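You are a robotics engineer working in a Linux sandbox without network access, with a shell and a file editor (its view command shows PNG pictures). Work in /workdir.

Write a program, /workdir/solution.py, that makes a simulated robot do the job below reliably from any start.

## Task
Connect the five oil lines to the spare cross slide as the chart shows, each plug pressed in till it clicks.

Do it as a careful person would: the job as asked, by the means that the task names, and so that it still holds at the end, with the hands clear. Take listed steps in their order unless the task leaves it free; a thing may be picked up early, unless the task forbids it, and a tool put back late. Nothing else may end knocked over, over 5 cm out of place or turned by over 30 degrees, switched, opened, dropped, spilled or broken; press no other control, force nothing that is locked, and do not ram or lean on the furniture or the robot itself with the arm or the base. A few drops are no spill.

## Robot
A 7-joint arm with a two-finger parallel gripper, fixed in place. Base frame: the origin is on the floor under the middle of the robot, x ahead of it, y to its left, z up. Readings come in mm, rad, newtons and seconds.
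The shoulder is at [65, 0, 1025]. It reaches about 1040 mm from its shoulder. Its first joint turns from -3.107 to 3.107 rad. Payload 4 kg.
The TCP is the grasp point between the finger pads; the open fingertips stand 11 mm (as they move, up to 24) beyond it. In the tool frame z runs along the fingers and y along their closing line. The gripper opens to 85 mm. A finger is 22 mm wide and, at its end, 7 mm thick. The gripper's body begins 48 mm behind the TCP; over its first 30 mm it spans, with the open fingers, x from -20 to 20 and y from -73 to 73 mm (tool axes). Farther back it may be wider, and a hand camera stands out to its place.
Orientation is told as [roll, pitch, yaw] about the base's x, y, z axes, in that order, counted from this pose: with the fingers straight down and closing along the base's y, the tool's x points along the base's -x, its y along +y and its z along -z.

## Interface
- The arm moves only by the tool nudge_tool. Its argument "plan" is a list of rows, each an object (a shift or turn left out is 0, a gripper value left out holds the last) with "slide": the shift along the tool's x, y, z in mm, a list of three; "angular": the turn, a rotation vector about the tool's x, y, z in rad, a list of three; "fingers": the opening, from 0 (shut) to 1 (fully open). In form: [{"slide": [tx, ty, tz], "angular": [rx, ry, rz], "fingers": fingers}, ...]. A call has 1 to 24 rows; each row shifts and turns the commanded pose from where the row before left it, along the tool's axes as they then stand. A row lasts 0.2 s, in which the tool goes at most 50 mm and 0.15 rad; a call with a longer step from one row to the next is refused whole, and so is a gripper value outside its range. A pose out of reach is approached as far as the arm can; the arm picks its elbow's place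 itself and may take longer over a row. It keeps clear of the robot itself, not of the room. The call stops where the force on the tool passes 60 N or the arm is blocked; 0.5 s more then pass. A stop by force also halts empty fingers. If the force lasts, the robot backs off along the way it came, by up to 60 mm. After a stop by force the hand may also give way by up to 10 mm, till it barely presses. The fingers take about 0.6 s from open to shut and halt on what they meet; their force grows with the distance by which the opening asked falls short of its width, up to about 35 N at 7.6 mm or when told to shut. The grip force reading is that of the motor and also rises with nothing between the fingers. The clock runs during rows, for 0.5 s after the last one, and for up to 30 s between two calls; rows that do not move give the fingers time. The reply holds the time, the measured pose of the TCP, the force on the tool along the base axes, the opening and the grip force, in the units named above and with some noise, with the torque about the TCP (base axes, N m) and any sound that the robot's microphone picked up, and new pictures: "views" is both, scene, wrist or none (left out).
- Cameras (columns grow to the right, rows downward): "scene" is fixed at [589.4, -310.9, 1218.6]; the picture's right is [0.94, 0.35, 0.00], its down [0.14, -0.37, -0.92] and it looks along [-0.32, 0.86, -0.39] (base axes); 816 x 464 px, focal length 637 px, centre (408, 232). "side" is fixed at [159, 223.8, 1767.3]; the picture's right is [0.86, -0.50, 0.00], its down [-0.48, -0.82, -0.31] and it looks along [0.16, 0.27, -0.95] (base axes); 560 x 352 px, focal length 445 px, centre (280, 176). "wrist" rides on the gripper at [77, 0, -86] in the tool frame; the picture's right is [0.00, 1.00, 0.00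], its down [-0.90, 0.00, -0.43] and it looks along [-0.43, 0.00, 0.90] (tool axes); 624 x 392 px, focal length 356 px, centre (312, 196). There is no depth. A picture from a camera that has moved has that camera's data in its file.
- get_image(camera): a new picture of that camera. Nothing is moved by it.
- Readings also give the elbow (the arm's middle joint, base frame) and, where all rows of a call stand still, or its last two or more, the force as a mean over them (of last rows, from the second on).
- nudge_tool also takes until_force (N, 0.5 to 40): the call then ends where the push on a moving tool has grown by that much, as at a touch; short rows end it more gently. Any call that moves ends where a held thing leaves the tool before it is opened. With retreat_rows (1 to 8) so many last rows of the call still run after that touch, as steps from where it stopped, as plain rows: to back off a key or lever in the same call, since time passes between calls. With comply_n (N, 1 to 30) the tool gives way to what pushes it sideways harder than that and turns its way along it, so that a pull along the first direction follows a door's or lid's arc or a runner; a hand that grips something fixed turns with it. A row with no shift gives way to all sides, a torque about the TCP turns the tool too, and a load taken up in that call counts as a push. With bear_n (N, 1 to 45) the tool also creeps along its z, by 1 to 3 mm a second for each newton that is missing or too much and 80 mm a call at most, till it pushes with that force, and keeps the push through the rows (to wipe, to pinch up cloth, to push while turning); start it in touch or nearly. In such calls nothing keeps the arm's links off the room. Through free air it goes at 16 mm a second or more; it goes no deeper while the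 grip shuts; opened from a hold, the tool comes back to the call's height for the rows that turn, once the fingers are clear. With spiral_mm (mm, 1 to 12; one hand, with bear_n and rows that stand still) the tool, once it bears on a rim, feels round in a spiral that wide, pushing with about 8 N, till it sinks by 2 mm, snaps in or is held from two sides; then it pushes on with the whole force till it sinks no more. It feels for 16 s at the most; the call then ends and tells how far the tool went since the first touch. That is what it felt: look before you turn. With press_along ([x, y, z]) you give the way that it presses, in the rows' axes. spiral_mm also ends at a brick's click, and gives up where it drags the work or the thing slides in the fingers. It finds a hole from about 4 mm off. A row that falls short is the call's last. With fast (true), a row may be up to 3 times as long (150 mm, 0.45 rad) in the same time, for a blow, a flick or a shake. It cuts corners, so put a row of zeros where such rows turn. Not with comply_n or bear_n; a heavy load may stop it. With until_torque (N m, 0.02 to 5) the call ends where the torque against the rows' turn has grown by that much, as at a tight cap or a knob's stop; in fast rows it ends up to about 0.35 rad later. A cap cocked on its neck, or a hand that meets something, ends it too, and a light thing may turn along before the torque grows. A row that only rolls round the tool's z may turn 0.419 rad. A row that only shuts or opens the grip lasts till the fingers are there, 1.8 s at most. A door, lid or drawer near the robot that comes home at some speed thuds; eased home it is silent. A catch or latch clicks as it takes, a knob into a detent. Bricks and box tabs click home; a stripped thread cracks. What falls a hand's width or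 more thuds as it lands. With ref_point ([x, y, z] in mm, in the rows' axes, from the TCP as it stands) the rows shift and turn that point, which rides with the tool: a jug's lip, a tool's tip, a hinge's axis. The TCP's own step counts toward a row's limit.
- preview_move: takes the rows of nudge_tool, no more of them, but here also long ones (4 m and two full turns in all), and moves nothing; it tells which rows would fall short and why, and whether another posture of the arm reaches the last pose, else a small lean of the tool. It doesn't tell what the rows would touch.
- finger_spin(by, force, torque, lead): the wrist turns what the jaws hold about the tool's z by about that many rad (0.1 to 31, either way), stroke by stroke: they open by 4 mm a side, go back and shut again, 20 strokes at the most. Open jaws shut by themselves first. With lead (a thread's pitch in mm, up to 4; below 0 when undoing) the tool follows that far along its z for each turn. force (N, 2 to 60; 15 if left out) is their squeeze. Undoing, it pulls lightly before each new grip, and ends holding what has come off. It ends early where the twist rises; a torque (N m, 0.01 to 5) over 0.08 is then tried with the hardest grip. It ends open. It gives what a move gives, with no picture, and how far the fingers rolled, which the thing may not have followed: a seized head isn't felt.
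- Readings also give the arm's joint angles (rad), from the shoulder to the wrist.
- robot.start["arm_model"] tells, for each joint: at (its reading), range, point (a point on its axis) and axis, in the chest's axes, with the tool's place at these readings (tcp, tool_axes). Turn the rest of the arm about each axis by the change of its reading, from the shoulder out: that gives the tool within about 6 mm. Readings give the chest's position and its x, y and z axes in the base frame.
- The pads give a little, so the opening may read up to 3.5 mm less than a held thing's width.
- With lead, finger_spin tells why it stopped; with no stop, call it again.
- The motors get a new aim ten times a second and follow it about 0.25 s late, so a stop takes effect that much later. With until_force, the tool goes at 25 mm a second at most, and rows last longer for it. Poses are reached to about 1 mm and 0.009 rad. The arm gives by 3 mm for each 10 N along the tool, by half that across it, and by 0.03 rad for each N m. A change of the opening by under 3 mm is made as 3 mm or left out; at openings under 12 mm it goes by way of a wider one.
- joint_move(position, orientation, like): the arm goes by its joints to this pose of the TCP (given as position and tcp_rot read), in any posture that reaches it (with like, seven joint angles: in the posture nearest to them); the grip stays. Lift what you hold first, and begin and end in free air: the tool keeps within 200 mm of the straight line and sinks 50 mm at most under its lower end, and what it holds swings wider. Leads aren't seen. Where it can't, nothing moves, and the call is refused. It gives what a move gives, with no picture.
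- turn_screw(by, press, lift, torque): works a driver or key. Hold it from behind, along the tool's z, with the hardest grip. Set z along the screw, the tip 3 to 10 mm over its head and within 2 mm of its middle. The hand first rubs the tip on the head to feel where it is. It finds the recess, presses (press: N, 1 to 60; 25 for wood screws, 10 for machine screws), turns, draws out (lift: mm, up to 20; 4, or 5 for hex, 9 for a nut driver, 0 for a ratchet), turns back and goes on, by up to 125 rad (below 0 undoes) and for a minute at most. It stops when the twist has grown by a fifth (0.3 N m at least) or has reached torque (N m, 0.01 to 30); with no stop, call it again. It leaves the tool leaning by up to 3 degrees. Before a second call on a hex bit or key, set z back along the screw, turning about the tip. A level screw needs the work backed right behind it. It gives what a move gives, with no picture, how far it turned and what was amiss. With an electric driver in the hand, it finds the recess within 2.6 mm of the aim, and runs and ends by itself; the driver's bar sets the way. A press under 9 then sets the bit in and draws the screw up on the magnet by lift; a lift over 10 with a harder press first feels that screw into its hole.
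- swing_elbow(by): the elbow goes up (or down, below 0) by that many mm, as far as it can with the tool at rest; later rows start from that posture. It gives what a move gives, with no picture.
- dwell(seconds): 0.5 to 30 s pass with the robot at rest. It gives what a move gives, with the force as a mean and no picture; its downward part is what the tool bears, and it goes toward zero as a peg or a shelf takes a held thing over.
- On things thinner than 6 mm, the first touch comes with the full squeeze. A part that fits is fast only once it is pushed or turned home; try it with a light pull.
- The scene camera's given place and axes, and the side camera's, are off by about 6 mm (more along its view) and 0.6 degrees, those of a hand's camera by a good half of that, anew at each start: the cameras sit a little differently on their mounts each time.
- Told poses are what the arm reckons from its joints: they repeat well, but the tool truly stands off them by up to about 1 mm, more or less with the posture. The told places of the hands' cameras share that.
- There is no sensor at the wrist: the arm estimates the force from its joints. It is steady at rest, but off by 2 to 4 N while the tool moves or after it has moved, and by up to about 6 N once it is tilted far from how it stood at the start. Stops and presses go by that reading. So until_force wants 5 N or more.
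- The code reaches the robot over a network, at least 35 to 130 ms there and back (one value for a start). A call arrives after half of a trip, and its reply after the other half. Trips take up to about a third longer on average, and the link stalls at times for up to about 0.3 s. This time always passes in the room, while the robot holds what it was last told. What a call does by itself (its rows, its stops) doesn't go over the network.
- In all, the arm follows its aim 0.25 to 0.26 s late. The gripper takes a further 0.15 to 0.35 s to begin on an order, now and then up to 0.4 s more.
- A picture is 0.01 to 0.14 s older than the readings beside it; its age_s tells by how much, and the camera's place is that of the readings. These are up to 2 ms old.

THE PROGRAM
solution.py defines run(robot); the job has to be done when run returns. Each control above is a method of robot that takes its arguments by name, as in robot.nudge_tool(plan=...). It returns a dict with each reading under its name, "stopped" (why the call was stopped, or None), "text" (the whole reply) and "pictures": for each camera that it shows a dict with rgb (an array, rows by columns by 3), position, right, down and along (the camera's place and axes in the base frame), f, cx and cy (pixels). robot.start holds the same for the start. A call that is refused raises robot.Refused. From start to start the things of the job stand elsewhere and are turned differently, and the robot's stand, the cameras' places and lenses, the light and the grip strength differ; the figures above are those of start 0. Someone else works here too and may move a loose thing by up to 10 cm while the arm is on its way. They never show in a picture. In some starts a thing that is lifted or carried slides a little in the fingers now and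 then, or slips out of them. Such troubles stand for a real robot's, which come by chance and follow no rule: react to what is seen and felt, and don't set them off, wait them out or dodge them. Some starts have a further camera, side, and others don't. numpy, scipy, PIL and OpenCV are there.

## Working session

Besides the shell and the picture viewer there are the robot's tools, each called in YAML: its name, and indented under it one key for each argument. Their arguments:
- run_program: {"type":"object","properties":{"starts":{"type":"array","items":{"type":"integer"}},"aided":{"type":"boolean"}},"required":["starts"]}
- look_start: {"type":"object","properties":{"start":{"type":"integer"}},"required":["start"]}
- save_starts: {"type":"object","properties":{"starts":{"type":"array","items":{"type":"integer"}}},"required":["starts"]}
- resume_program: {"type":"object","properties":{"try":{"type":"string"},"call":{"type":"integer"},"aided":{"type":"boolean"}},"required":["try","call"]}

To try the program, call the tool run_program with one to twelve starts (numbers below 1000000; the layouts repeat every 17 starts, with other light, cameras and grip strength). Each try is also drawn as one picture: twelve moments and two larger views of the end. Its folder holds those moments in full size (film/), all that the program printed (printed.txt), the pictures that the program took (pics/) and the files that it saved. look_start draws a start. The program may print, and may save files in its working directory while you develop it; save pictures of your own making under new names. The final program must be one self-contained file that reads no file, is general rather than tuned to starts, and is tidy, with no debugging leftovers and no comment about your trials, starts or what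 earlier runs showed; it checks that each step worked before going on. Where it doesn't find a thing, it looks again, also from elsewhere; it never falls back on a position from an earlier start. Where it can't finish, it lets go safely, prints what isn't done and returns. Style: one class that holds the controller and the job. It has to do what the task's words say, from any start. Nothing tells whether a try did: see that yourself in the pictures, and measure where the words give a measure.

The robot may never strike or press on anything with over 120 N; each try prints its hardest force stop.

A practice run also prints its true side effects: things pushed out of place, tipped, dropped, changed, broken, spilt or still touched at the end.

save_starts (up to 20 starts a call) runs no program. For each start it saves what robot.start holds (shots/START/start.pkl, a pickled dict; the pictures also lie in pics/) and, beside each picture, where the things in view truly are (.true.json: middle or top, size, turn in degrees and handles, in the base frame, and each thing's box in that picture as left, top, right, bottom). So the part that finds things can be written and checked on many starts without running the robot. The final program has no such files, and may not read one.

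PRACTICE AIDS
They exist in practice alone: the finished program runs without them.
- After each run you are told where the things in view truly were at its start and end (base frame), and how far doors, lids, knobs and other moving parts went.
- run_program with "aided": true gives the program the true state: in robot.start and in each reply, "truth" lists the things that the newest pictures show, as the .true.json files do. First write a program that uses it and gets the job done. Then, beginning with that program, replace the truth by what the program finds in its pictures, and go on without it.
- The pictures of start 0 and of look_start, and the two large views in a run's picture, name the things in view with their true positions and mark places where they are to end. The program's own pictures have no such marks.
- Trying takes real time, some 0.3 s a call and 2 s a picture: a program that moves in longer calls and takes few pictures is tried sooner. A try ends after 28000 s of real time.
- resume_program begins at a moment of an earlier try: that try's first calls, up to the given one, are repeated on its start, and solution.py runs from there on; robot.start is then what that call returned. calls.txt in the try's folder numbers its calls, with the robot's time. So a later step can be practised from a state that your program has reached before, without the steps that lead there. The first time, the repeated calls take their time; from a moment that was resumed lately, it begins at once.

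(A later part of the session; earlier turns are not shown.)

run_program:
  starts: [136,137,138,140,142,144,145,146,147,148,150,151]
  aided: true

```text
start 136: the program ran to its end; ended at 3913 s after 2241 calls; force stops 0; side effects: none; picture: runs/035_start136/film.png
truly, at the start (base frame, mm): red oil line middle [562.0, 384.0, 743.0]; red plug middle [600.0, 473.0, 748.0], turned -35.0 degrees; red plug middle [633.0, 450.0, 748.0], turned -35.0 degrees; blue oil line middle [251.0, 707.0, 743.0]; blue plug middle [325.0, 769.0, 748.0], turned -62.0 degrees; blue plug middle [344.0, 734.0, 748.0], turned -62.0 degrees; yellow oil line middle [421.0, 263.0, 743.0]; yellow plug middle [495.0, 325.0, 748.0], turned -62.0 degrees; yellow plug middle [513.0, 290.0, 748.0], turned -62.0 degrees; green oil line middle [44.0, 646.0, 743.0]; green plug middle [61.0, 742.0, 748.0], turned -22.0 degrees; green plug middle [98.0, 727.0, 748.0], turned -22.0 degrees; white oil line middle [149.0, 749.0, 743.0]; white plug middle [204.0, 832.0, 748.0], turned -57.0 degrees; white plug middle [226.0, 798.0, 748.0], turned -57.0 degrees
truly, at the end (base frame, mm): red oil line middle [336.0, 633.0, 797.0]; red plug middle [344.0, 677.0, 748.0], turned 163.0 degrees; red plug middle [419.0, 591.0, 801.0], turned 1.0 degrees; blue oil line middle [322.0, 543.0, 887.0]; blue plug middle [353.0, 586.0, 801.0], turned -164.0 degrees; blue plug middle [338.0, 488.0, 801.0], turned -46.0 degrees; yellow oil line middle [432.0, 487.0, 826.0]; yellow plug middle [364.0, 463.0, 801.0], turned -121.0 degrees; yellow plug middle [487.0, 452.0, 801.0], turned 155.0 degrees; green oil line middle [451.0, 447.0, 822.0]; green plug middle [492.0, 518.0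, 801.0], turned 90.0 degrees; green plug middle [389.0, 437.0, 801.0], turned 179.0 degrees; white oil line middle [444.0, 481.0, 822.0]; white plug middle [420.0, 519.0, 801.0], turned 149.0 degrees; white plug middle [414.0, 412.0, 801.0], turned -147.0 degrees

start 137: the program ran to its end; ended at 1530 s after 1001 calls; force stops 0; side effects: none; picture: runs/035_start137/film.png
truly, at the start (base frame, mm): red oil line middle [639.0, 181.0, 751.0]; red plug middle [721.0, 229.0, 748.0], turned -71.0 degrees; red plug middle [734.0, 191.0, 748.0], turned -71.0 degrees; blue oil line middle [250.0, 468.0, 743.0]; blue plug middle [308.0, 545.0, 748.0], turned -49.0 degrees; blue plug middle [335.0, 515.0, 748.0], turned -49.0 degrees; yellow oil line middle [567.0, 63.0, 743.0]; yellow plug middle [584.0, 158.0, 748.0], turned -22.0 degrees; yellow plug middle [621.0, 143.0, 748.0], turned -22.0 degrees; green oil line middle [240.0, 665.0, 743.0]; green plug middle [330.0, 700.0, 748.0], turned -81.0 degrees; green plug middle [336.0, 660.0, 748.0], turned -81.0 degrees; white oil line middle [103.0, 507.0, 743.0]; white plug middle [185.0, 558.0, 748.0], turned -70.0 degrees; white plug middle [199.0, 520.0, 748.0], turned -70.0 degrees
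truly, at the end (base frame, mm): red oil line middle [392.0, 381.0, 824.0]; red plug middle [348.0, 336.0, 801.0], turned 75.0 degrees; red plug middle [454.0, 414.0, 801.0], turned 59.0 degrees; blue oil line middle [351.0, 355.0, 818.0]; blue plug middle [388.0, 409.0, 801.0], turned -148.0 degrees; blue plug middle [374.0, 311.0, 801.0], turned 107.0 degrees; yellow oil line middle [437.0, 257.0, 838.0]; yellow plug middle [399.0, 286.0, 801.0], turned 118.0 degrees; yellow plug middle [522.0, 275.0, 801.0], turned 75.0 degrees; green oil line middle [488.0, 269.0, 826.0]; green plug middle [528.0, 341.0, 801.0], turned 60.0 degrees; green plug middle [424.0, 260.0, 801.0], turned 180.0 degrees; white oil line middle [411.0, 301.0, 820.0]; white plug middle [455.0, 342.0, 801.0], turned 59.0 degrees; white plug middle [450.0, 235.0, 801.0], turned -119.0 degrees

start 138: the program ran to its end; ended at 1289 s after 877 calls; force stops 0; side effects: none; picture: runs/035_start138/film.png
truly, at the start (base frame, mm): red oil line middle [760.0, -10.0, 743.0]; red plug middle [761.0, 86.0, 748.0], turned -13.0 degrees; red plug middle [800.0, 77.0, 748.0], turned -13.0 degrees; blue oil line middle [346.0, 473.0, 743.0]; blue plug middle [423.0, 533.0, 748.0], turned -64.0 degrees; blue plug middle [441.0, 497.0, 748.0], turned -64.0 degrees; yellow oil line middle [575.0, 117.0, 743.0]; yellow plug middle [654.0, 173.0, 748.0], turned -67.0 degrees; yellow plug middle [670.0, 136.0, 748.0], turned -67.0 degrees; green oil line middle [422.0, 589.0, 743.0]; green plug middle [438.0, 678.0, 748.0], turned -9.0 degrees; green plug middle [477.0, 672.0, 748.0], turned -9.0 degrees; white oil line middle [227.0, 539.0, 743.0]; white plug middle [305.0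, 597.0, 748.0], turned -65.0 degrees; white plug middle [322.0, 561.0, 748.0], turned -65.0 degrees
truly, at the end (base frame, mm): red oil line middle [510.0, 448.0, 839.0]; red plug middle [560.0, 450.0, 801.0], turned 135.0 degrees; red plug middle [454.0, 372.0, 801.0], turned 51.0 degrees; blue oil line middle [515.0, 396.0, 876.0]; blue plug middle [494.0, 445.0, 801.0], turned 136.0 degrees; blue plug middle [480.0, 347.0, 801.0], turned 65.0 degrees; yellow oil line middle [569.0, 318.0, 821.0]; yellow plug middle [628.0, 311.0, 801.0], turned 74.0 degrees; yellow plug middle [505.0, 321.0, 801.0], turned 61.0 degrees; green oil line middle [593.0, 306.0, 825.0]; green plug middle [633.0, 376.0, 801.0], turned 75.0 degrees; green plug middle [530.0, 296.0, 801.0], turned 150.0 degrees; white oil line middle [516.0, 324.0, 861.0]; white plug middle [561.0, 378.0, 801.0], turned 105.0 degrees; white plug middle [556.0, 270.0, 801.0], turned -136.0 degrees

start 140: the program ran to its end; ended at 1480 s after 1057 calls; force stops 0; side effects: none; picture: runs/035_start140/film.png
truly, at the start (base frame, mm): red oil line middle [742.0, 7.0, 743.0]; red plug middle [743.0, 104.0, 748.0], turned -13.0 degrees; red plug middle [782.0, 95.0, 748.0], turned -13.0 degrees; blue oil line middle [276.0, 340.0, 743.0]; blue plug middle [304.0, 433.0, 748.0], turned -28.0 degrees; blue plug middle [339.0, 414.0, 748.0], turned -28.0 degrees; yellow oil line middle [597.0, 118.0, 743.0]; yellow plug middle [655.0, 195.0, 748.0], turned -49.0 degrees; yellow plug middle [682.0, 164.0, 748.0], turned -49.0 degrees; green oil line middle [389.0, 535.0, 743.0]; green plug middle [389.0, 632.0, 748.0], turned -12.0 degrees; green plug middle [428.0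, 624.0, 748.0], turned -12.0 degrees; white oil line middle [223.0, 475.0, 743.0]; white plug middle [286.0, 548.0, 748.0], turned -53.0 degrees; white plug middle [310.0, 516.0, 748.0], turned -53.0 degrees
truly, at the end (base frame, mm): red oil line middle [475.0, 410.0, 835.0]; red plug middle [525.0, 414.0, 801.0], turned 135.0 degrees; red plug middle [419.0, 337.0, 801.0], turned 15.0 degrees; blue oil line middle [442.0, 373.0, 884.0]; blue plug middle [459.0, 409.0, 801.0], turned 162.0 degrees; blue plug middle [444.0, 311.0, 801.0], turned 121.0 degrees; yellow oil line middle [520.0, 286.0, 813.0]; yellow plug middle [469.0, 286.0, 801.0], turned 51.0 degrees; yellow plug middle [593.0, 275.0, 801.0], turned -103.0 degrees; green oil line middle [563.0, 274.0, 820.0]; green plug middle [598.0, 341.0, 801.0], turned 75.0 degrees; green plug middle [495.0, 260.0, 801.0], turned 150.0 degrees; white oil line middle [486.0, 286.0, 829.0]; white plug middle [526.0, 342.0, 801.0], turned 88.0 degrees; white plug middle [520.0, 235.0, 801.0], turned 149.0 degrees

start 142: the program ran to its end; ended at 1372 s after 836 calls; force stops 0; side effects: none; picture: runs/035_start142/film.png
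truly, at the start (base frame, mm): red oil line middle [675.0, 290.0, 743.0]; red plug middle [698.0, 386.0, 748.0], turned -34.0 degrees; red plug middle [732.0, 363.0, 748.0], turned -34.0 degrees; blue oil line middle [304.0, 607.0, 743.0]; blue plug middle [385.0, 665.0, 748.0], turned -77.0 degrees; blue plug middle [394.0, 626.0, 748.0], turned -77.0 degrees; yellow oil line middle [549.0, 227.0, 743.0]; yellow plug middle [608.0, 303.0, 748.0], turned -50.0 degrees; yellow plug middle [633.0, 272.0, 748.0], turned -50.0 degrees; green oil line middle [131.0, 599.0, 743.0]; green plug middle [137.0, 695.0, 748.0], turned -16.0 degrees; green plug middle [175.0, 685.0, 748.0], turned -16.0 degrees; white oil line middle [214.0, 598.0, 743.0]; white plug middle [276.0, 672.0, 748.0], turned -52.0 degrees; white plug middle [301.0, 641.0, 748.0], turned -52.0 degrees
truly, at the end (base frame, mm): red oil line middle [443.0, 514.0, 828.0]; red plug middle [489.0, 520.0, 801.0], turned 149.0 degrees; red plug middle [383.0, 443.0, 801.0], turned 17.0 degrees; blue oil line middle [377.0, 475.0, 873.0]; blue plug middle [423.0, 516.0, 801.0], turned -179.0 degrees; blue plug middle [409.0, 417.0, 801.0], turned -105.0 degrees; yellow oil line middle [472.0, 386.0, 817.0]; yellow plug middle [558.0, 381.0, 801.0], turned 73.0 degrees; yellow plug middle [434.0, 392.0, 801.0], turned 150.0 degrees; green oil line middle [497.0, 418.0, 821.0]; green plug middle [459.0, 367.0, 801.0], turned 133.0 degrees; green plug middle [563.0, 447.0, 801.0], turned 91.0 degrees; white oil line middle [469.0, 409.0, 812.0]; white plug middle [491.0, 448.0, 801.0], turned 93.0 degrees; white plug middle [485.0, 341.0, 801.0], turned -150.0 degrees

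start 144: the program ran to its end; ended at 1490 s after 1031 calls; force stops 0; side effects: none; picture: runs/035_start144/film.png
truly, at the start (base frame, mm): red oil line middle [531.0, 28.0, 743.0]; red plug middle [567.0, 118.0, 748.0], turned -34.0 degrees; red plug middle [600.0, 96.0, 748.0], turned -34.0 degrees; blue oil line middle [203.0, 492.0, 743.0]; blue plug middle [260.0, 570.0, 748.0], turned -48.0 degrees; blue plug middle [287.0, 540.0, 748.0], turned -48.0 degrees; yellow oil line middle [398.0, 169.0, 743.0]; yellow plug middle [489.0, 199.0, 748.0], turned -83.0 degrees; yellow plug middle [494.0, 160.0, 748.0], turned -83.0 degrees; green oil line middle [3.0, 605.0, 743.0]; green plug middle [38.0, 695.0, 748.0], turned -33.0 degrees; green plug middle [72.0, 673.0, 748.0], turned -33.0 degrees; white oil line middle [209.0, 637.0, 743.0]; white plug middle [237.0, 730.0, 748.0], turned -28.0 degrees; white plug middle [272.0, 711.0, 748.0], turned -28.0 degrees
truly, at the end (base frame, mm): red oil line middle [313.0, 482.0, 828.0]; red plug middle [383.0, 485.0, 801.0], turned -84.0 degrees; red plug middle [277.0, 407.0, 801.0], turned 60.0 degrees; blue oil line middle [321.0, 427.0, 886.0]; blue plug middle [317.0, 480.0, 801.0], turned 77.0 degrees; blue plug middle [303.0, 382.0, 801.0], turned -120.0 degrees; yellow oil line middle [384.0, 375.0, 823.0]; yellow plug middle [452.0, 346.0, 801.0], turned -105.0 degrees; yellow plug middle [328.0, 357.0, 801.0], turned 105.0 degrees; green oil line middle [401.0, 346.0, 837.0]; green plug middle [457.0, 412.0, 801.0], turned 57.0 degrees; green plug middle [354.0, 331.0, 801.0], turned 167.0 degrees; white oil line middle [307.0, 323.0, 785.0]; white plug middle [248.0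, 245.0, 673.0], turned 119.0 degrees; white plug middle [384.0, 413.0, 801.0], turned -121.0 degrees; oil line chart middle [546.0, 603.0, 873.0], turned -26.0 degrees

start 145: the program ran to its end; ended at 1609 s after 1036 calls; force stops 0; side effects: none; picture: runs/035_start145/film.png
truly, at the start (base frame, mm): red oil line middle [643.0, 164.0, 743.0]; red plug middle [722.0, 220.0, 748.0], turned -67.0 degrees; red plug middle [738.0, 183.0, 748.0], turned -67.0 degrees; blue oil line middle [209.0, 459.0, 745.0]; blue plug middle [277.0, 527.0, 748.0], turned -56.0 degrees; blue plug middle [294.0, 504.0, 748.0], turned -50.0 degrees; yellow oil line middle [556.0, 216.0, 743.0]; yellow plug middle [607.0, 298.0, 748.0], turned -43.0 degrees; yellow plug middle [636.0, 271.0, 748.0], turned -43.0 degrees; green oil line middle [21.0, 537.0, 743.0]; green plug middle [45.0, 631.0, 748.0], turned -27.0 degrees; green plug middle [81.0, 613.0, 748.0], turned -27.0 degrees; white oil line middle [232.0, 525.0, 743.0]; white plug middle [229.0, 622.0, 748.0], turned -13.0 degrees; white plug middle [269.0, 615.0, 748.0], turned -10.0 degrees
truly, at the end (base frame, mm): red oil line middle [356.0, 373.0, 859.0]; red plug middle [418.0, 450.0, 801.0], turned -91.0 degrees; red plug middle [312.0, 372.0, 801.0], turned -171.0 degrees; blue oil line middle [375.0, 397.0, 871.0]; blue plug middle [353.0, 445.0, 801.0], turned 105.0 degrees; blue plug middle [338.0, 347.0, 801.0], turned 61.0 degrees; yellow oil line middle [406.0, 366.0, 842.0]; yellow plug middle [363.0, 321.0, 802.0], turned -137.0 degrees; yellow plug middle [487.0, 311.0, 801.0], turned 119.0 degrees; green oil line middle [452.0, 305.0, 826.0]; green plug middle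 [492.0, 376.0, 801.0], turned 60.0 degrees; green plug middle [389.0, 296.0, 801.0], turned 177.0 degrees; white oil line middle [395.0, 335.0, 815.0]; white plug middle [420.0, 378.0, 801.0], turned 67.0 degrees; white plug middle [414.0, 270.0, 801.0], turned -106.0 degrees

start 146: the program ran to its end; ended at 1673 s after 1038 calls; force stops 0; side effects: none; picture: runs/035_start146/film.png
truly, at the start (base frame, mm): red oil line middle [711.0, 193.0, 743.0]; red plug middle [793.0, 244.0, 748.0], turned -70.0 degrees; red plug middle [807.0, 207.0, 748.0], turned -70.0 degrees; blue oil line middle [367.0, 516.0, 743.0]; blue plug middle [417.0, 599.0, 748.0], turned -42.0 degrees; blue plug middle [446.0, 572.0, 748.0], turned -42.0 degrees; yellow oil line middle [538.0, 179.0, 743.0]; yellow plug middle [599.0, 254.0, 748.0], turned -51.0 degrees; yellow plug middle [624.0, 223.0, 748.0], turned -51.0 degrees; green oil line middle [186.0, 561.0, 743.0]; green plug middle [180.0, 658.0, 748.0], turned -8.0 degrees; green plug middle [219.0, 653.0, 748.0], turned -8.0 degrees; white oil line middle [270.0, 631.0, 743.0]; white plug middle [351.0, 688.0, 748.0], turned -80.0 degrees; white plug middle [359.0, 649.0, 748.0], turned -79.0 degrees
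truly, at the end (base frame, mm): red oil line middle [466.0, 471.0, 842.0]; red plug middle [419.0, 408.0, 801.0], turned 75.0 degrees; red plug middle [525.0, 485.0, 801.0], turned 135.0 degrees; blue oil line middle [462.0, 436.0, 880.0]; blue plug middle [459.0, 480.0, 801.0], turned 152.0 degrees; blue plug middle [444.0, 382.0, 801.0], turned 23.0 degrees; yellow oil line middle [516.0, 320.0, 853.0]; yellow plug middle [469.0, 357.0, 801.0], turned 135.0 degrees; yellow plug middle [593.0, 346.0, 801.0], turned 73.0 degrees; green oil line middle [581.0, 340.0, 836.0]; green plug middle [495.0, 331.0, 801.0], turned -166.0 degrees; green plug middle [598.0, 412.0, 801.0], turned 89.0 degrees; white oil line middle [563.0, 346.0, 829.0]; white plug middle [526.0, 413.0, 801.0], turned 134.0 degrees; white plug middle [520.0, 306.0, 801.0], turned -180.0 degrees

start 147: the program ran to its end; ended at 1250 s after 904 calls; force stops 0; side effects: none; picture: runs/035_start147/film.png
truly, at the start (base frame, mm): red oil line middle [716.0, 263.0, 743.0]; red plug middle [731.0, 358.0, 748.0], turned -21.0 degrees; red plug middle [768.0, 344.0, 748.0], turned -21.0 degrees; blue oil line middle [276.0, 448.0, 743.0]; blue plug middle [331.0, 528.0, 748.0], turned -47.0 degrees; blue plug middle [359.0, 498.0, 748.0], turned -47.0 degrees; yellow oil line middle [512.0, 138.0, 743.0]; yellow plug middle [563.0, 220.0, 748.0], turned -44.0 degrees; yellow plug middle [592.0, 192.0, 748.0], turned -44.0 degrees; green oil line middle [114.0, 603.0, 743.0]; green plug middle [164.0, 686.0, 748.0], turned -43.0 degrees; green plug middle [193.0, 658.0, 748.0], turned -43.0 degrees; white oil line middle [187.0, 506.0, 743.0]; white plug middle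 [223.0, 596.0, 748.0], turned -34.0 degrees; white plug middle [256.0, 574.0, 748.0], turned -34.0 degrees
truly, at the end (base frame, mm): red oil line middle [445.0, 419.0, 878.0]; red plug middle [489.0, 450.0, 801.0], turned 135.0 degrees; red plug middle [383.0, 372.0, 801.0], turned 30.0 degrees; blue oil line middle [430.0, 399.0, 881.0]; blue plug middle [423.0, 445.0, 801.0], turned 151.0 degrees; blue plug middle [409.0, 347.0, 801.0], turned 60.0 degrees; yellow oil line middle [491.0, 275.0, 824.0]; yellow plug middle [434.0, 321.0, 801.0], turned -167.0 degrees; yellow plug middle [558.0, 311.0, 801.0], turned 73.0 degrees; green oil line middle [525.0, 305.0, 831.0]; green plug middle [563.0, 376.0, 801.0], turned 75.0 degrees; green plug middle [460.0, 296.0, 801.0], turned 151.0 degrees; white oil line middle [445.0, 327.0, 863.0]; white plug middle [491.0, 378.0, 801.0], turned 85.0 degrees; white plug middle [485.0, 270.0, 801.0], turned -134.0 degrees

start 148: the program ran to its end; ended at 1763 s after 1142 calls; force stops 1, the hardest at 60 N; side effects: none; picture: runs/035_start148/film.png
truly, at the start (base frame, mm): red oil line middle [619.0, 115.0, 743.0]; red plug middle [653.0, 205.0, 748.0], turned -32.0 degrees; red plug middle [687.0, 184.0, 748.0], turned -32.0 degrees; blue oil line middle [283.0, 548.0, 743.0]; blue plug middle [321.0, 631.0, 748.0], turned -24.0 degrees; blue plug middle [357.0, 615.0, 748.0], turned -24.0 degrees; yellow oil line middle [518.0, 234.0, 743.0]; yellow plug middle [527.0, 330.0, 748.0], turned -17.0 degrees; yellow plug middle [565.0, 318.0, 748.0], turned -17.0 degrees; green oil line middle [104.0, 769.0, 743.0]; green plug middle [178.0, 831.0, 748.0], turned -62.0 degrees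; green plug middle [197.0, 796.0, 748.0], turned -62.0 degrees; white oil line middle [257.0, 674.0, 743.0]; white plug middle [303.0, 759.0, 748.0], turned -41.0 degrees; white plug middle [334.0, 733.0, 748.0], turned -41.0 degrees
truly, at the end (base frame, mm): red oil line middle [410.0, 552.0, 822.0]; red plug middle [454.0, 556.0, 801.0], turned 146.0 degrees; red plug middle [347.0, 478.0, 801.0], turned 46.0 degrees; blue oil line middle [361.0, 527.0, 872.0]; blue plug middle [388.0, 551.0, 801.0], turned -164.0 degrees; blue plug middle [373.0, 453.0, 801.0], turned 107.0 degrees; yellow oil line middle [453.0, 401.0, 874.0]; yellow plug middle [399.0, 427.0, 801.0], turned -153.0 degrees; yellow plug middle [522.0, 417.0, 801.0], turned 74.0 degrees; green oil line middle [470.0, 418.0, 820.0]; green plug middle [527.0, 482.0, 801.0], turned 88.0 degrees; green plug middle [424.0, 402.0, 801.0], turned -179.0 degrees; white oil line middle [477.0, 425.0, 828.0]; white plug middle [455.0, 484.0, 801.0], turned 75.0 degrees; white plug middle [449.0, 376.0, 801.0], turned -145.0 degrees

start 150: the program ran to its end; ended at 2812 s after 1677 calls; force stops 1, the hardest at 75 N; side effects: none; picture: runs/035_start150/film.png
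truly, at the start (base frame, mm): red oil line middle [649.0, 199.0, 743.0]; red plug middle [711.0, 273.0, 748.0], turned -52.0 degrees; red plug middle [736.0, 241.0, 748.0], turned -52.0 degrees; blue oil line middle [184.0, 511.0, 743.0]; blue plug middle [240.0, 590.0, 748.0], turned -47.0 degrees; blue plug middle [267.0, 561.0, 748.0], turned -47.0 degrees; yellow oil line middle [528.0, 299.0, 743.0]; yellow plug middle [612.0, 350.0, 748.0], turned -76.0 degrees; yellow plug middle [622.0, 312.0, 748.0], turned -76.0 degrees; green oil line middle [208.0, 756.0, 743.0]; green plug middle [207.0, 854.0, 748.0], turned -12.0 degrees; green plug middle [246.0, 843.0, 748.0], turned -9.0 degrees; white oil line middle [228.0, 672.0, 743.0]; white plug middle [281.0, 754.0, 748.0], turned -43.0 degrees; white plug middle [304.0, 728.0, 748.0], turned -43.0 degrees
truly, at the end (base frame, mm): red oil line middle [416.0, 486.0, 814.0]; red plug middle [348.0, 478.0, 801.0], turned -159.0 degrees; red plug middle [454.0, 556.0, 801.0], turned 28.0 degrees; blue oil line middle [366.0, 541.0, 837.0]; blue plug middle [388.0, 551.0, 801.0], turned 167.0 degrees; blue plug middle [373.0, 453.0, 801.0], turned 134.0 degrees; yellow oil line middle [575.0, 420.0, 791.0]; yellow plug middle [523.0, 416.0, 801.0], turned -166.0 degrees; yellow plug middle [705.0, 369.0, 748.0], turned -107.0 degrees; green oil line middle [494.0, 415.0, 845.0]; green plug middle [424.0, 402.0, 801.0], turned -121.0 degrees; green plug middle [527.0, 482.0, 801.0], turned 90.0 degrees; white oil line middle [427.0, 427.0, 823.0]; white plug middle [455.0, 484.0, 801.0], turned 88.0 degrees; white plug middle [450.0, 376.0, 801.0], turned -165.0 degrees

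start 151: the program ran to its end; ended at 1314 s after 857 calls; force stops 0; side effects: none; picture: runs/035_start151/film.png
truly, at the start (base frame, mm): red oil line middle [629.0, 157.0, 743.0]; red plug middle [714.0, 202.0, 748.0], turned -75.0 degrees; red plug middle [725.0, 163.0, 748.0], turned -75.0 degrees; blue oil line middle [264.0, 557.0, 746.0]; blue plug middle [354.0, 586.0, 748.0], turned -84.0 degrees; blue plug middle [363.0, 551.0, 748.0], turned -84.0 degrees; yellow oil line middle [461.0, 129.0, 743.0]; yellow plug middle [519.0, 207.0, 748.0], turned -48.0 degrees; yellow plug middle [545.0, 177.0, 748.0], turned -48.0 degrees; green oil line middle [170.0, 670.0, 743.0]; green plug middle [214.0, 757.0, 748.0], turned -39.0 degrees; green plug middle [245.0, 732.0, 748.0], turned -39.0 degrees; white oil line middle [282.0, 586.0, 743.0]; white plug middle [302.0, 680.0, 748.0], turned -25.0 degrees; white plug middle [339.0, 664.0, 748.0], turned -24.0 degrees
truly, at the end (base frame, mm): red oil line middle [367.0, 445.0, 858.0]; red plug middle [419.0, 450.0, 801.0], turned 150.0 degrees; red plug middle [313.0, 372.0, 801.0], turned 45.0 degrees; blue oil line middle [325.0, 428.0, 823.0]; blue plug middle [353.0, 445.0, 801.0], turned -136.0 degrees; blue plug middle [338.0, 347.0, 801.0], turned 60.0 degrees; yellow oil line middle [416.0, 354.0, 822.0]; yellow plug middle [487.0, 311.0, 801.0], turned 57.0 degrees; yellow plug middle [363.0, 321.0, 801.0], turned 166.0 degrees; green oil line middle [449.0, 311.0, 820.0]; green plug middle [492.0, 376.0, 801.0], turned 60.0 degrees; green plug middle [389.0, 295.0, 801.0], turned 166.0 degrees; white oil line middle [420.0, 360.0, 830.0]; white plug middle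 [420.0, 378.0, 801.0], turned 106.0 degrees; white plug middle [414.0, 270.0, 801.0], turned -150.0 degrees
```

```bash
cd /workdir && cat log.sh; W=260 ./log.sh 035 144 | tail -50
```

```text
#!/bin/bash
# log.sh RUN [START]
for d in $(ls -d /workdir/runs/$(printf %03d $1)_start${2:-*}); do echo "== $d"; grep -v '^ *$' $d/printed.txt | sed '/^Traceback/,$d' | sed 's/;#/;\n#/; s/  */ /g; s/\. / /g; s/\.\]/]/g; s/\[ /[/g; s/ \]/]/g; s/click z0; eased z0; left z0/OK/; s/! [0-9]* swing_elbow SHORT.*\] \[/swing [/' | cut -c1-${W:-190}; donels: cannot access '/workdir/runs/029_start144': No such file or directory
```

```bash
cd /workdir && W=260 ./log.sh 035 150 | head -120
```

```text
ls: cannot access '/workdir/runs/029_start150': No such file or directory
```

```bash
cd /workdir && W=260 ./log.sh 35 144 | tail -50
```

```text
# 462 t=679 white->C
 472 saw [227 29 8] h-23 d0 s0.81 true [72 0 60] [230 29 7]
 481 pick ok #0 cost 5.6 risk 0.6 tilt 65/1 head -165 trail -48 spin 218 top 293 open 18.4
 tilt 7 rim 0.4 taps 4.3 at [1.8 0.1] 0.0 4.2 press 2.0 [-2 1 21] click z0; eased 0.0 z0; shoulder -0.1 left z0
# 574 t=834 red->B
 swing [1.9 1 1.9 2.4 -1.4 0.7 1.1]
 585 saw [376 5 8] h100 d0 s0.76 [337 -3 8] h99 d0 s0.76 true [338 -0 7] [377 7 7]
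 593 pick ok #0 cost 8.5 risk 0.7 tilt 55/1 head 15 trail -165 spin -84 top 382 open 18.4
 swing [1.6 0.1 1.3 1.6 -0.2 1.1 0.3]
 swing [2 0.1 1.2 1.7 -0.1 1.1 -0.4]
 swing [1.8 0.1 0.8 1.6 -0.2 1 -1]
 swing [1.6 0.4 0.4 1.2 -0.2 1.1 -1.7]
 tilt 6 rim 0.2 taps 0.4 -0.1 6.6 at [1.5 0.7] press 3.5 [2 -1 21] click z0; eased -0.1 z0; left z0
# 671 t=974 blue->A
 swing [1.6 0.3 0.3 1.9 0.5 0.4 -0.6]
 678 saw [-160 98 8] h87 d-0 s0.82 [-199 100 8] h91 d0 s0.73 true [-198 103 7] [-158 101 7]
 686 pick ok #0 cost 7.9 risk 0.5 ASIDE PINCH 61 [-203 40 3]>[-330 100 9] tilt 85/1 head 0 trail 155 spin 69 top 118 open 3.2
# 701 t=1052 blue->A
 711 saw [-324 118 8] h-175 d-0 s0.87 true [-326 118 9] [-162 141 8]
 719 pick ok #0 cost 7.8 risk 1.8 tilt 35/1 head -30 trail 165 spin -215 top 315 open 16.5
 swing [1.5 0.6 0.4 1.1 -0.3 1.1 1.1]
 swing [1.5 0.6 0.4 1 -0.3 1.1 0.3]
 swing [1.5 0.7 0.3 1 -0.2 1.1 -0.5]
 swing [1.5 0.7 0.2 0.9 -0.2 1.1 -1.3]
 swing [1.5 0.7 0.4 0.9 -0.3 1.2 -2]
 swing [1.5 0.8 0.2 0.9 -0.2 1 -2.6]
 swing [0.6 0.7 -0.3 1.9 -0.9 0.4 -1.2]
 tilt 2 rim -1.9 taps 7.7 at [0.7 -0.8] press 3.8 [-2 -1 24] click z0; eased 0.0 z0; left z0
 ! 776 nudge_tool pop [332.1, 420.1, 1066.3] [3.3, 5.7, -21.3] 
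 ! 777 joint_move thud [351.3, 312.1, 1065.8] [0.5, -1.4, 0.8] 
# 784 t=1169 blue->2
 792 saw [-266 145 8] h-178 d0 s0.85 true [-95 80 60] [-268 145 7]
 800 pick ok #0 cost 10.2 risk 1.4 ASIDE PINCH 0 [-266 145 8]>[-279 31 9] tilt 85/1 head 0 trail -165 spin 65 top 54 open 30.8
 ! 809 nudge_tool thud [352.0, 312.9, 965.7] [1.7, -1.2, 2.4] 
# 814 t=1244 blue->2
 820 saw true [-95 80 60] [51 -85 10]
 838 saw [50 -84 12] h-37 d15 s0.74 true [-95 80 60] [51 -85 10]
 846 pick ok #0 cost 5.7 risk 0.2 tilt 75/-1 head -165 trail 127 spin -128 top 178 open 15.9
 swing [1.7 0.6 0.4 1.9 0.4 0.9 -0.9]
 swing [1.8 0.8 0.4 1.7 0.6 1.2 -1.8]
 swing [1.8 1 0.2 1.6 0.8 1.6 -2.5]
 tilt 1 rim 0.2 taps 7.8 at [-1.2 0.2] press 4.0 [-1 0 15] click z0; eased 0.0 z0; left z0
# 900 t=1383 red->1
 908 saw [-270 110 8] h-158 d0 s0.82 true [-51 130 60] [-271 109 7]
 916 pick ok #0 cost 4.2 risk 0.4 tilt 65/1 head -135 trail 81 spin 23 top 139 open 18.4
 swing [1.9 0.8 0.3 1.8 0.9 1 0.7]
 tilt 0 rim 0.3 taps 7.3 at [0.1 -0.4] press 3.4 [-1 -1 14] click z0; eased -0.1 z0; left z0
EMPTY set() TRUE 1:0 B:0 2:0 A:0 3:0 E:0 4:0 D:0 5:None C:0
All five lines are connected.
SEATED 12345ABCDE 1489.8 145
```

```bash
cd /workdir && W=240 ./log.sh 35 150 | head -130
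```

```text
== /workdir/runs/035_start150
# 25 t=40 yellow->E
 35 saw [204 95 8] h60 d0 s0.83 [238 75 8] h57 d-0 s0.80 true [205 96 8] [239 77 8]
 43 pick ok #0 cost 4.0 risk 0.7 tilt 55/1 head -120 trail 15 spin 183 top 343 open 18.5
 swing [0.9 0.8 -0.1 2 2.2 0.8 0.4]
 tilt 1 rim 0.2 taps 7.0 at [0.1 -0.1] press 4.0 [-3 -0 12] click z0; eased -0.1 z0; left z0
# 85 t=129 yellow->3
 98 saw [284 140 8] h-10 d0 s0.73 true [286 140 8] [95 81 61]
 106 pick ok #0 cost 7.2 risk 5.8 tilt 65/1 head -45 trail 40 spin -35 top 140 open 18.5
 swing [-0.2 1.2 -0.8 2.1 1.2 -0.4 -2.9]
 tilt 1 rim -0.9 taps 7.3 at [-0.1 0] press 4.2 [0 -2 15] click z0; eased 0.0 z0; left z0
# 159 t=263 green->D
 169 saw [-401 183 8] h127 d-0 s0.79 [-436 164 8] h125 d0 s0.79 true [-438 165 8] [-402 185 8]
 178 pick ok #0 cost 7.4 risk 0.7 tilt 45/1 head -165 trail 0 spin 68 top 403 open 18.5
 swing [1.3 1.1 0.4 0.9 0.4 1.2 1.3]
 tilt 1 rim 0.5 taps 6.8 at [-0.5 -0.2] press 4.3 [-0 -0 13] click z0; eased 0.0 z0; ! 223 nudge_tool stopped in row 6: the arm was blocked; the commanded pose is now the m [474.1, 499.7, 849.3] [6.4, -3.2, -5.1] [1.4 1.1 0.4 1 0.5 1.2 1.3]
 left z0
 ! 225 nudge_tool stopped in row 5: the arm was blocked; the commanded pose is now the m [471.5, 476.6, 851.0] [1.5, -3.1, -5.4] [1.4 1.1 0.4 1 0.5 1.3 1.3]
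 ! 226 joint_move the arm was blocked; the commanded pose is now the measured one [490.7, 410.1, 857.0] [1.8, 10.8, -10.1] [0.9 0.7 0.2 1.4 -0.2 0.8 0.9]
 ! 227 nudge_tool stopped in row 5: the arm was blocked; the commanded pose is now the m [488.3, 413.6, 857.8] [3.0, 11.2, -13.4] [0.9 0.8 0.2 1.3 -0.1 1 0.8]
 ! 228 joint_move the arm was blocked; the commanded pose is now the measured one [489.4, 417.4, 861.6] [8.0, 6.7, -10.8] [0.9 0.7 0.1 1.4 -0 0.8 0.6]
 ! 229 nudge_tool SHORT [506.3, 415.5, 854.6] [21.7, 2.7, -18.4] [0.9 0.7 0.1 1.4 -0 0.8 0.5]
 ! 231 nudge_tool stopped in row 5: the arm was blocked; the commanded pose is now the m [511.6, 403.4, 852.7] [12.3, 2.2, -13.5] [0.9 0.8 0.2 1.4 0.1 0.8 0.4]
 ! 232 joint_move the arm was blocked; the commanded pose is now the measured one [510.6, 389.7, 852.5] [10.5, 6.9, -10.9] [0.9 0.7 0.2 1.7 -0.2 0.4 0.5]
 ! 233 nudge_tool stopped in row 5: the arm was blocked; the commanded pose is now the m [515.3, 381.9, 852.4] [7.6, 6.2, -11.8] [1 0.7 0.3 1.6 -0 0.6 0.3]
 ! 234 joint_move the arm was blocked; the commanded pose is now the measured one [508.3, 382.4, 853.5] [7.3, 6.8, -10.9] [1 0.7 0.3 1.6 0.1 0.7 0]
 ! 237 nudge_tool stopped in row 5: the arm was blocked; the commanded pose is now the m [512.5, 377.6, 858.0] [7.1, 6.9, -10.0] [1 0.8 0.3 1.4 0.2 0.8 -0.1]
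 ! 238 joint_move pop the force on the tool passed its limit at 75 N (the readings are from [509.4, 383.3, 883.1] [20.7, 5.0, -18.7] 
 ! 239 nudge_tool stopped in row 5: the arm was blocked; the commanded pose is now the m [514.2, 381.8, 885.2] [9.8, 4.4, -13.1] [1.1 0.8 0.3 1.4 0.4 1 -0.3]
 ! 240 joint_move the arm was blocked; the commanded pose is now the measured one [514.5, 375.1, 880.0] [7.0, 5.2, -13.3] [1 0.7 0.2 1.4 0.3 0.9 -0.2]
 ! 241 nudge_tool SHORT [520.5, 376.2, 880.5] [3.7, 0.9, -3.9] [1 0.7 0.2 1.4 0.3 0.9 -0.3]
# 242 t=384 green->4
 ! 243 nudge_tool stopped in row 5: the arm was blocked; the commanded pose is now the m [520.1, 375.0, 886.0] [7.9, 4.9, -14.0] [1 0.8 0.2 1.3 0.3 1.1 -0.3]
 ! 244 joint_move the arm was blocked; the commanded pose is now the measured one [558.2, 346.5, 849.0] [-2.9, 5.5, -8.8] [0.6 0.9 0.1 1.2 -0.2 1.1 0.1]
 ! 245 nudge_tool stopped in row 5: the arm was blocked; the commanded pose is now the m [543.2, 351.5, 863.9] [-0.4, 7.6, -6.8] [0.6 0.9 0.1 1 -0.2 1.4 0]
 ! 246 joint_move the arm was blocked; the commanded pose is now the measured one [527.9, 351.8, 871.3] [10.9, 12.5, -9.7] [0.7 0.8 0.1 1.2 -0.1 1.2 -0.1]
 ! 248 nudge_tool stopped in row 4: the arm was blocked; the commanded pose is now the m [526.4, 351.4, 872.4] [3.3, 3.1, -9.4] [0.7 0.9 0.1 1 -0.1 1.4 -0.1]
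 ! 249 joint_move pop the arm was blocked; the commanded pose is now the measured one [530.8, 357.3, 880.9] [-0.5, -0.9, -0.7] [0.6 0.7 0.1 1.4 -0.3 0.9 0.2]
 258 saw [271 124 12] h-21 d15 s0.80 true [272 124 11] [52 130 61]
 266 pick ok #0 cost 2.0 risk 0.6 tilt 75/-1 head -15 trail 83 spin 6 top 135 open 18.5
 swing [0.2 1.2 -0.1 1.5 -1.1 1.4 2.6]
 tilt 1 rim -0.6 taps 7.1 at [0.4 0.3] press 3.8 [-1 -2 17] click z0; eased -0.1 z0; left z0
# 318 t=501 white->5
 328 saw [-314 145 8] h91 d0 s0.89 [-280 143 8] h92 d-0 s0.88 true [-315 147 8] [-280 145 8]
 again [-0.1 0.5 0] 0.59
 337 pick ok #0 cost 5.9 risk 1.2 tilt 45/-1 head -60 trail 30 spin -152 top 340 open 18.5
 swing [0.3 0.7 -0.1 2.2 1.2 -0.5 -0.4]
 tilt 2 rim 0.3 taps 5.7 at [-0 -0.7] press 4.3 [-1 -2 12] click z0; eased 0.0 z0; left z0
# 390 t=616 white->C
 400 saw [233 112 11] h7 d12 s0.87 true [234 113 10] [72 -1 61]
 408 pick ok #0 cost 3.8 risk 0.1 tilt 55/1 head -165 trail -48 spin 187 top 244 open 18.5
 tilt 1 rim 0.7 taps 6.2 at [-1.2 -0.3] press 3.8 [-1 -1 15] click z0; eased 0.0 z0; left z0
# 464 t=737 red->B
 474 saw [330 111 8] h86 d-0 s0.79 [368 105 8] h84 d-0 s0.79 true [330 112 8] [369 107 8]
 again [-0.1 0.4 0] 0.54
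 482 pick ok #0 cost 8.1 risk 0.7 tilt 45/-1 head -105 trail 180 spin 169 top 332 open 18.5
 ! 486 nudge_tool SHORT [268.3, 743.5, 1072.5] [0.2, 0.4, -0.3] [0.8 1 -1.5 1.2 -1.6 -1.1 3.1]
 ! 487 nudge_tool SHORT [267.5, 744.1, 1073.6] [0.3, -1.0, -0.5] [0.8 1.1 -1.5 1.2 -1.6 -1.1 3.1]
 ! 490 nudge_tool SHORT [325.6, 672.8, 1030.7] [0.3, -0.2, -1.8] [0.5 1 -1.4 1.5 -1.5 -0.9 3.1]
# 509 t=852 red->B
 519 saw true [-237 139 9] [-317 97 8]
 535 saw true [-237 139 9] [-317 97 8]
 547 saw true [-237 139 9] [-317 97 8]
 557 saw true [-237 139 9] [-317 97 8]
 569 saw [-238 139 8] h19 d0 s0.82 [-316 100 8] h-107 d-0 s0.78 true [-237 139 9] [-317 97 8]
 576 pick ok #0 cost 8.0 risk 0.8 ASIDE PINCH 0 [-238 139 8]>[-330 20 9] tilt 125/1 head 0 trail -128 spin -119 top 55 open 16.1
 swing [1.4 1 0.2 1.2 -0.1 0.7 -0.2]
 swing [1.7 1.1 0.3 1 0.2 0.9 -1.3]
 swing [1.8 1.2 0.4 0.9 0.3 1.1 -1.7]
 swing [1.7 1.2 0.2 1 0.5 1.1 -1.8]
# 599 t=1046 red->B
 609 saw [-327 114 8] h142 d0 s0.78 [-329 24 8] h-102 d0 s0.77 true [-329 22 8] [-328 115 8]
 swing [1.4 0.4 0.6 1.5 -1.2 0.8 1.4]
 620 pick ok #0 cost 7.9 risk 0.8 tilt 35/1 head -165 trail -165 spin 53 top 323 open 18.5
 swing [1.5 0.8 0.5 0.9 -0.5 1.2 -0.1]
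 swing [1.5 0.9 0.3 0.8 -0.2 1.1 -1.2]
 tilt 1 rim 1.5 taps 1.6 1.9 0.4 5.4 at [-0.7 -0.6] 0.4 7.9 press -2.6 [1 -0 22] z3; eased -0.1 z3; shoulder 2.7 press 3.6 [-2 -2 25] click z0; eased 0.3 z0; press 3.7 [-2 -3 21] z-1; eased 0.1 z-1; again -1.1; left z0
# 783 t=1244 blue->A
 791 saw [-221 -1 8] h81 d0 s0.78 [-187 -1 8] h87 d0 s0.78 true [-221 1 8] [-187 1 8]
 again [0 0.5 0] 0.55
 800 pick ok #0 cost 5.8 risk 1.5 tilt 45/-1 head -90 trail 165 spin -172 top 316 open 18.5
 swing [1 0.7 -0.3 2 2.2 0.5 -2.4]
 tilt 3 rim -0.0 taps 7.5 at [-0.2 -0.7] press 8.4 [-3 -4 26] z4; eased -0.1 z4; shoulder 7.0 press 6.7 [-1 -3 32] click z0; eased 0.2 z0; press 6.6 [-2 -4 22] z0; eased 0.3 z0; again 1.8; left z0
# 905 t=1384 blue->2
 915 saw [-303 129 8] h-171 d0 s0.77 true [-95 79 61] [-305 128 9]
 923 pick ok #0 cost 8.8 risk 0.7 ASIDE PINCH 39 [-265 135 12]>[-285 80 9] tilt 65/1 head 0 trail 140 spin -19 top 94 open 2.9
# 940 t=1462 blue->2
 950 saw [-268 28 8] h-142 d0 s0.79 true [-95 79 61] [-271 27 9]
 958 pick ok #0 cost 5.3 risk 1.4 tilt 65/1 head -120 trail 126 spin 22 top 141 open 18.5
 swing [1.8 0.9 0.2 2 1.6 0.9 0.3]
 swing [1.6 0.9 0.1 2.1 1.8 1 0.1]
 tilt 4 rim 1.2 taps 7.1 at [-1.1 -0.4] press 2.8 [0 0 15] click z0; eased 0.0 z0; left z0
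# 1009 t=1565 red->1
 1019 saw [-154 47 13] h92 d29 s0.74 true [-153 48 13] [-52 130 61]
 swing [1.5 0.9 0.4 0.6 0.1 1.7 -0.2]
 swing [1.5 1 0.2 0.9 0.3 1.3 -0.4]
 1030 pick ok #0 cost 6.8 risk 2.1 tilt 55/1 head -165 trail 81 spin 88 top 188 open 18.5
 tilt 4 rim 0.0 taps 7.0 at [0.4 -0.8] press 4.2 [-2 0 15] click z0; eased 0.1 z0; left z0
EMPTY {'E', '3'} TRUE 1:1 B:1 2:1 A:1 3:None E:None 4:1 D:1 5:1 C:1
# 1118 t=1758 yellow->E
 1130 saw [74 35 26] h46 d37 s0.69 true [99 -44 8] [75 36 25]
 NO PLAN
# 1142 t=1810 yellow->E
 1152 saw [97 -44 10] h7 d2 s0.78 true [99 -44 8] [75 36 25]
 swing [1.5 0.3 0.3 1.6 0.4 1.3 -1.7]
 swing [1.5 0.6 0.3 1.8 0.5 0.8 -2]
 1162 pick ok #0 cost 7.4 risk 0.3 ASIDE PINCH 99 [5 -73 16]>[330 20 9] tilt 45/1 head 0 trail 16 spin -13 top 178 open 2.4
 ! 1167 nudge_tool stopped in row 3: the force on the tool changed by as much as was aske [581.5, 249.2, 900.9] [-3.0, 0.6, -3.7] 
# 1180 t=1910 yellow->E
 1192 saw [267 11 8] h56 d0 s0.76 true [268 12 8] [48 14 49]
 again [-0 0.3 0] 0.57
 1200 pick ok #0 cost 4.9 risk 0.7 tilt 45/-1 head 0 trail 0 spin -56 top 308 open 18.5
 swing [0.3 1.2 -0.2 0.8 -0.5 1.5 2.1]
 tilt 1 rim 0.4 taps 6.6 at [-0.4 -0.4] press 4.1 [0 -1 18] click z0; eased -0.2 z0; left z0
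# 1252 t=2022 yellow->3
 1264 saw [198 161 10] h2 d9 s0.75 true [95 79 61] [199 161 9]
 1272 pick ok #0 cost 9.1 risk 0.4 ASIDE tilt 65/1 head 0 trail 15 spin 13 top 57 open 18.5
# 1287 t=2105 yellow->3
 1299 saw [216 119 10] h-16 d2 s0.74 true [95 79 61] [218 119 9]
 1307 pick ok #0 cost 9.0 risk 0.2 ASIDE tilt 75/-1 head 0 trail 30 spin 46 top 56 open 16.8
# 1319 t=2184 yellow->3
 1331 saw [241 172 8] h18 d0 s0.74 true [96 80 61] [243 173 8]
 1339 pick ok #0 cost 10.7 risk 0.6 ASIDE tilt 55/1 head 0 trail 0 spin -18 top 54 open 18.5
# 1354 t=2270 yellow->3
 1366 saw [274 83 8] h-6 d0 s0.70 true [96 80 61] [275 83 8]
 1374 pick ok #0 cost 12.1 risk 0.5 ASIDE tilt 75/1 head 0 trail 25 spin 31 top 54 open 18.5
 ! REFUSED 1381 joint_move it found no way there; nothing moved
# 1387 t=2344 yellow->3
 1396 saw [238 43 8] h-23 d0 s0.71 true [96 80 61] [239 41 8]
 1404 pick ok #0 cost 13.6 risk 0.6 ASIDE tilt 85/1 head 0 trail 15 spin 38 top 53 open 18.5
```

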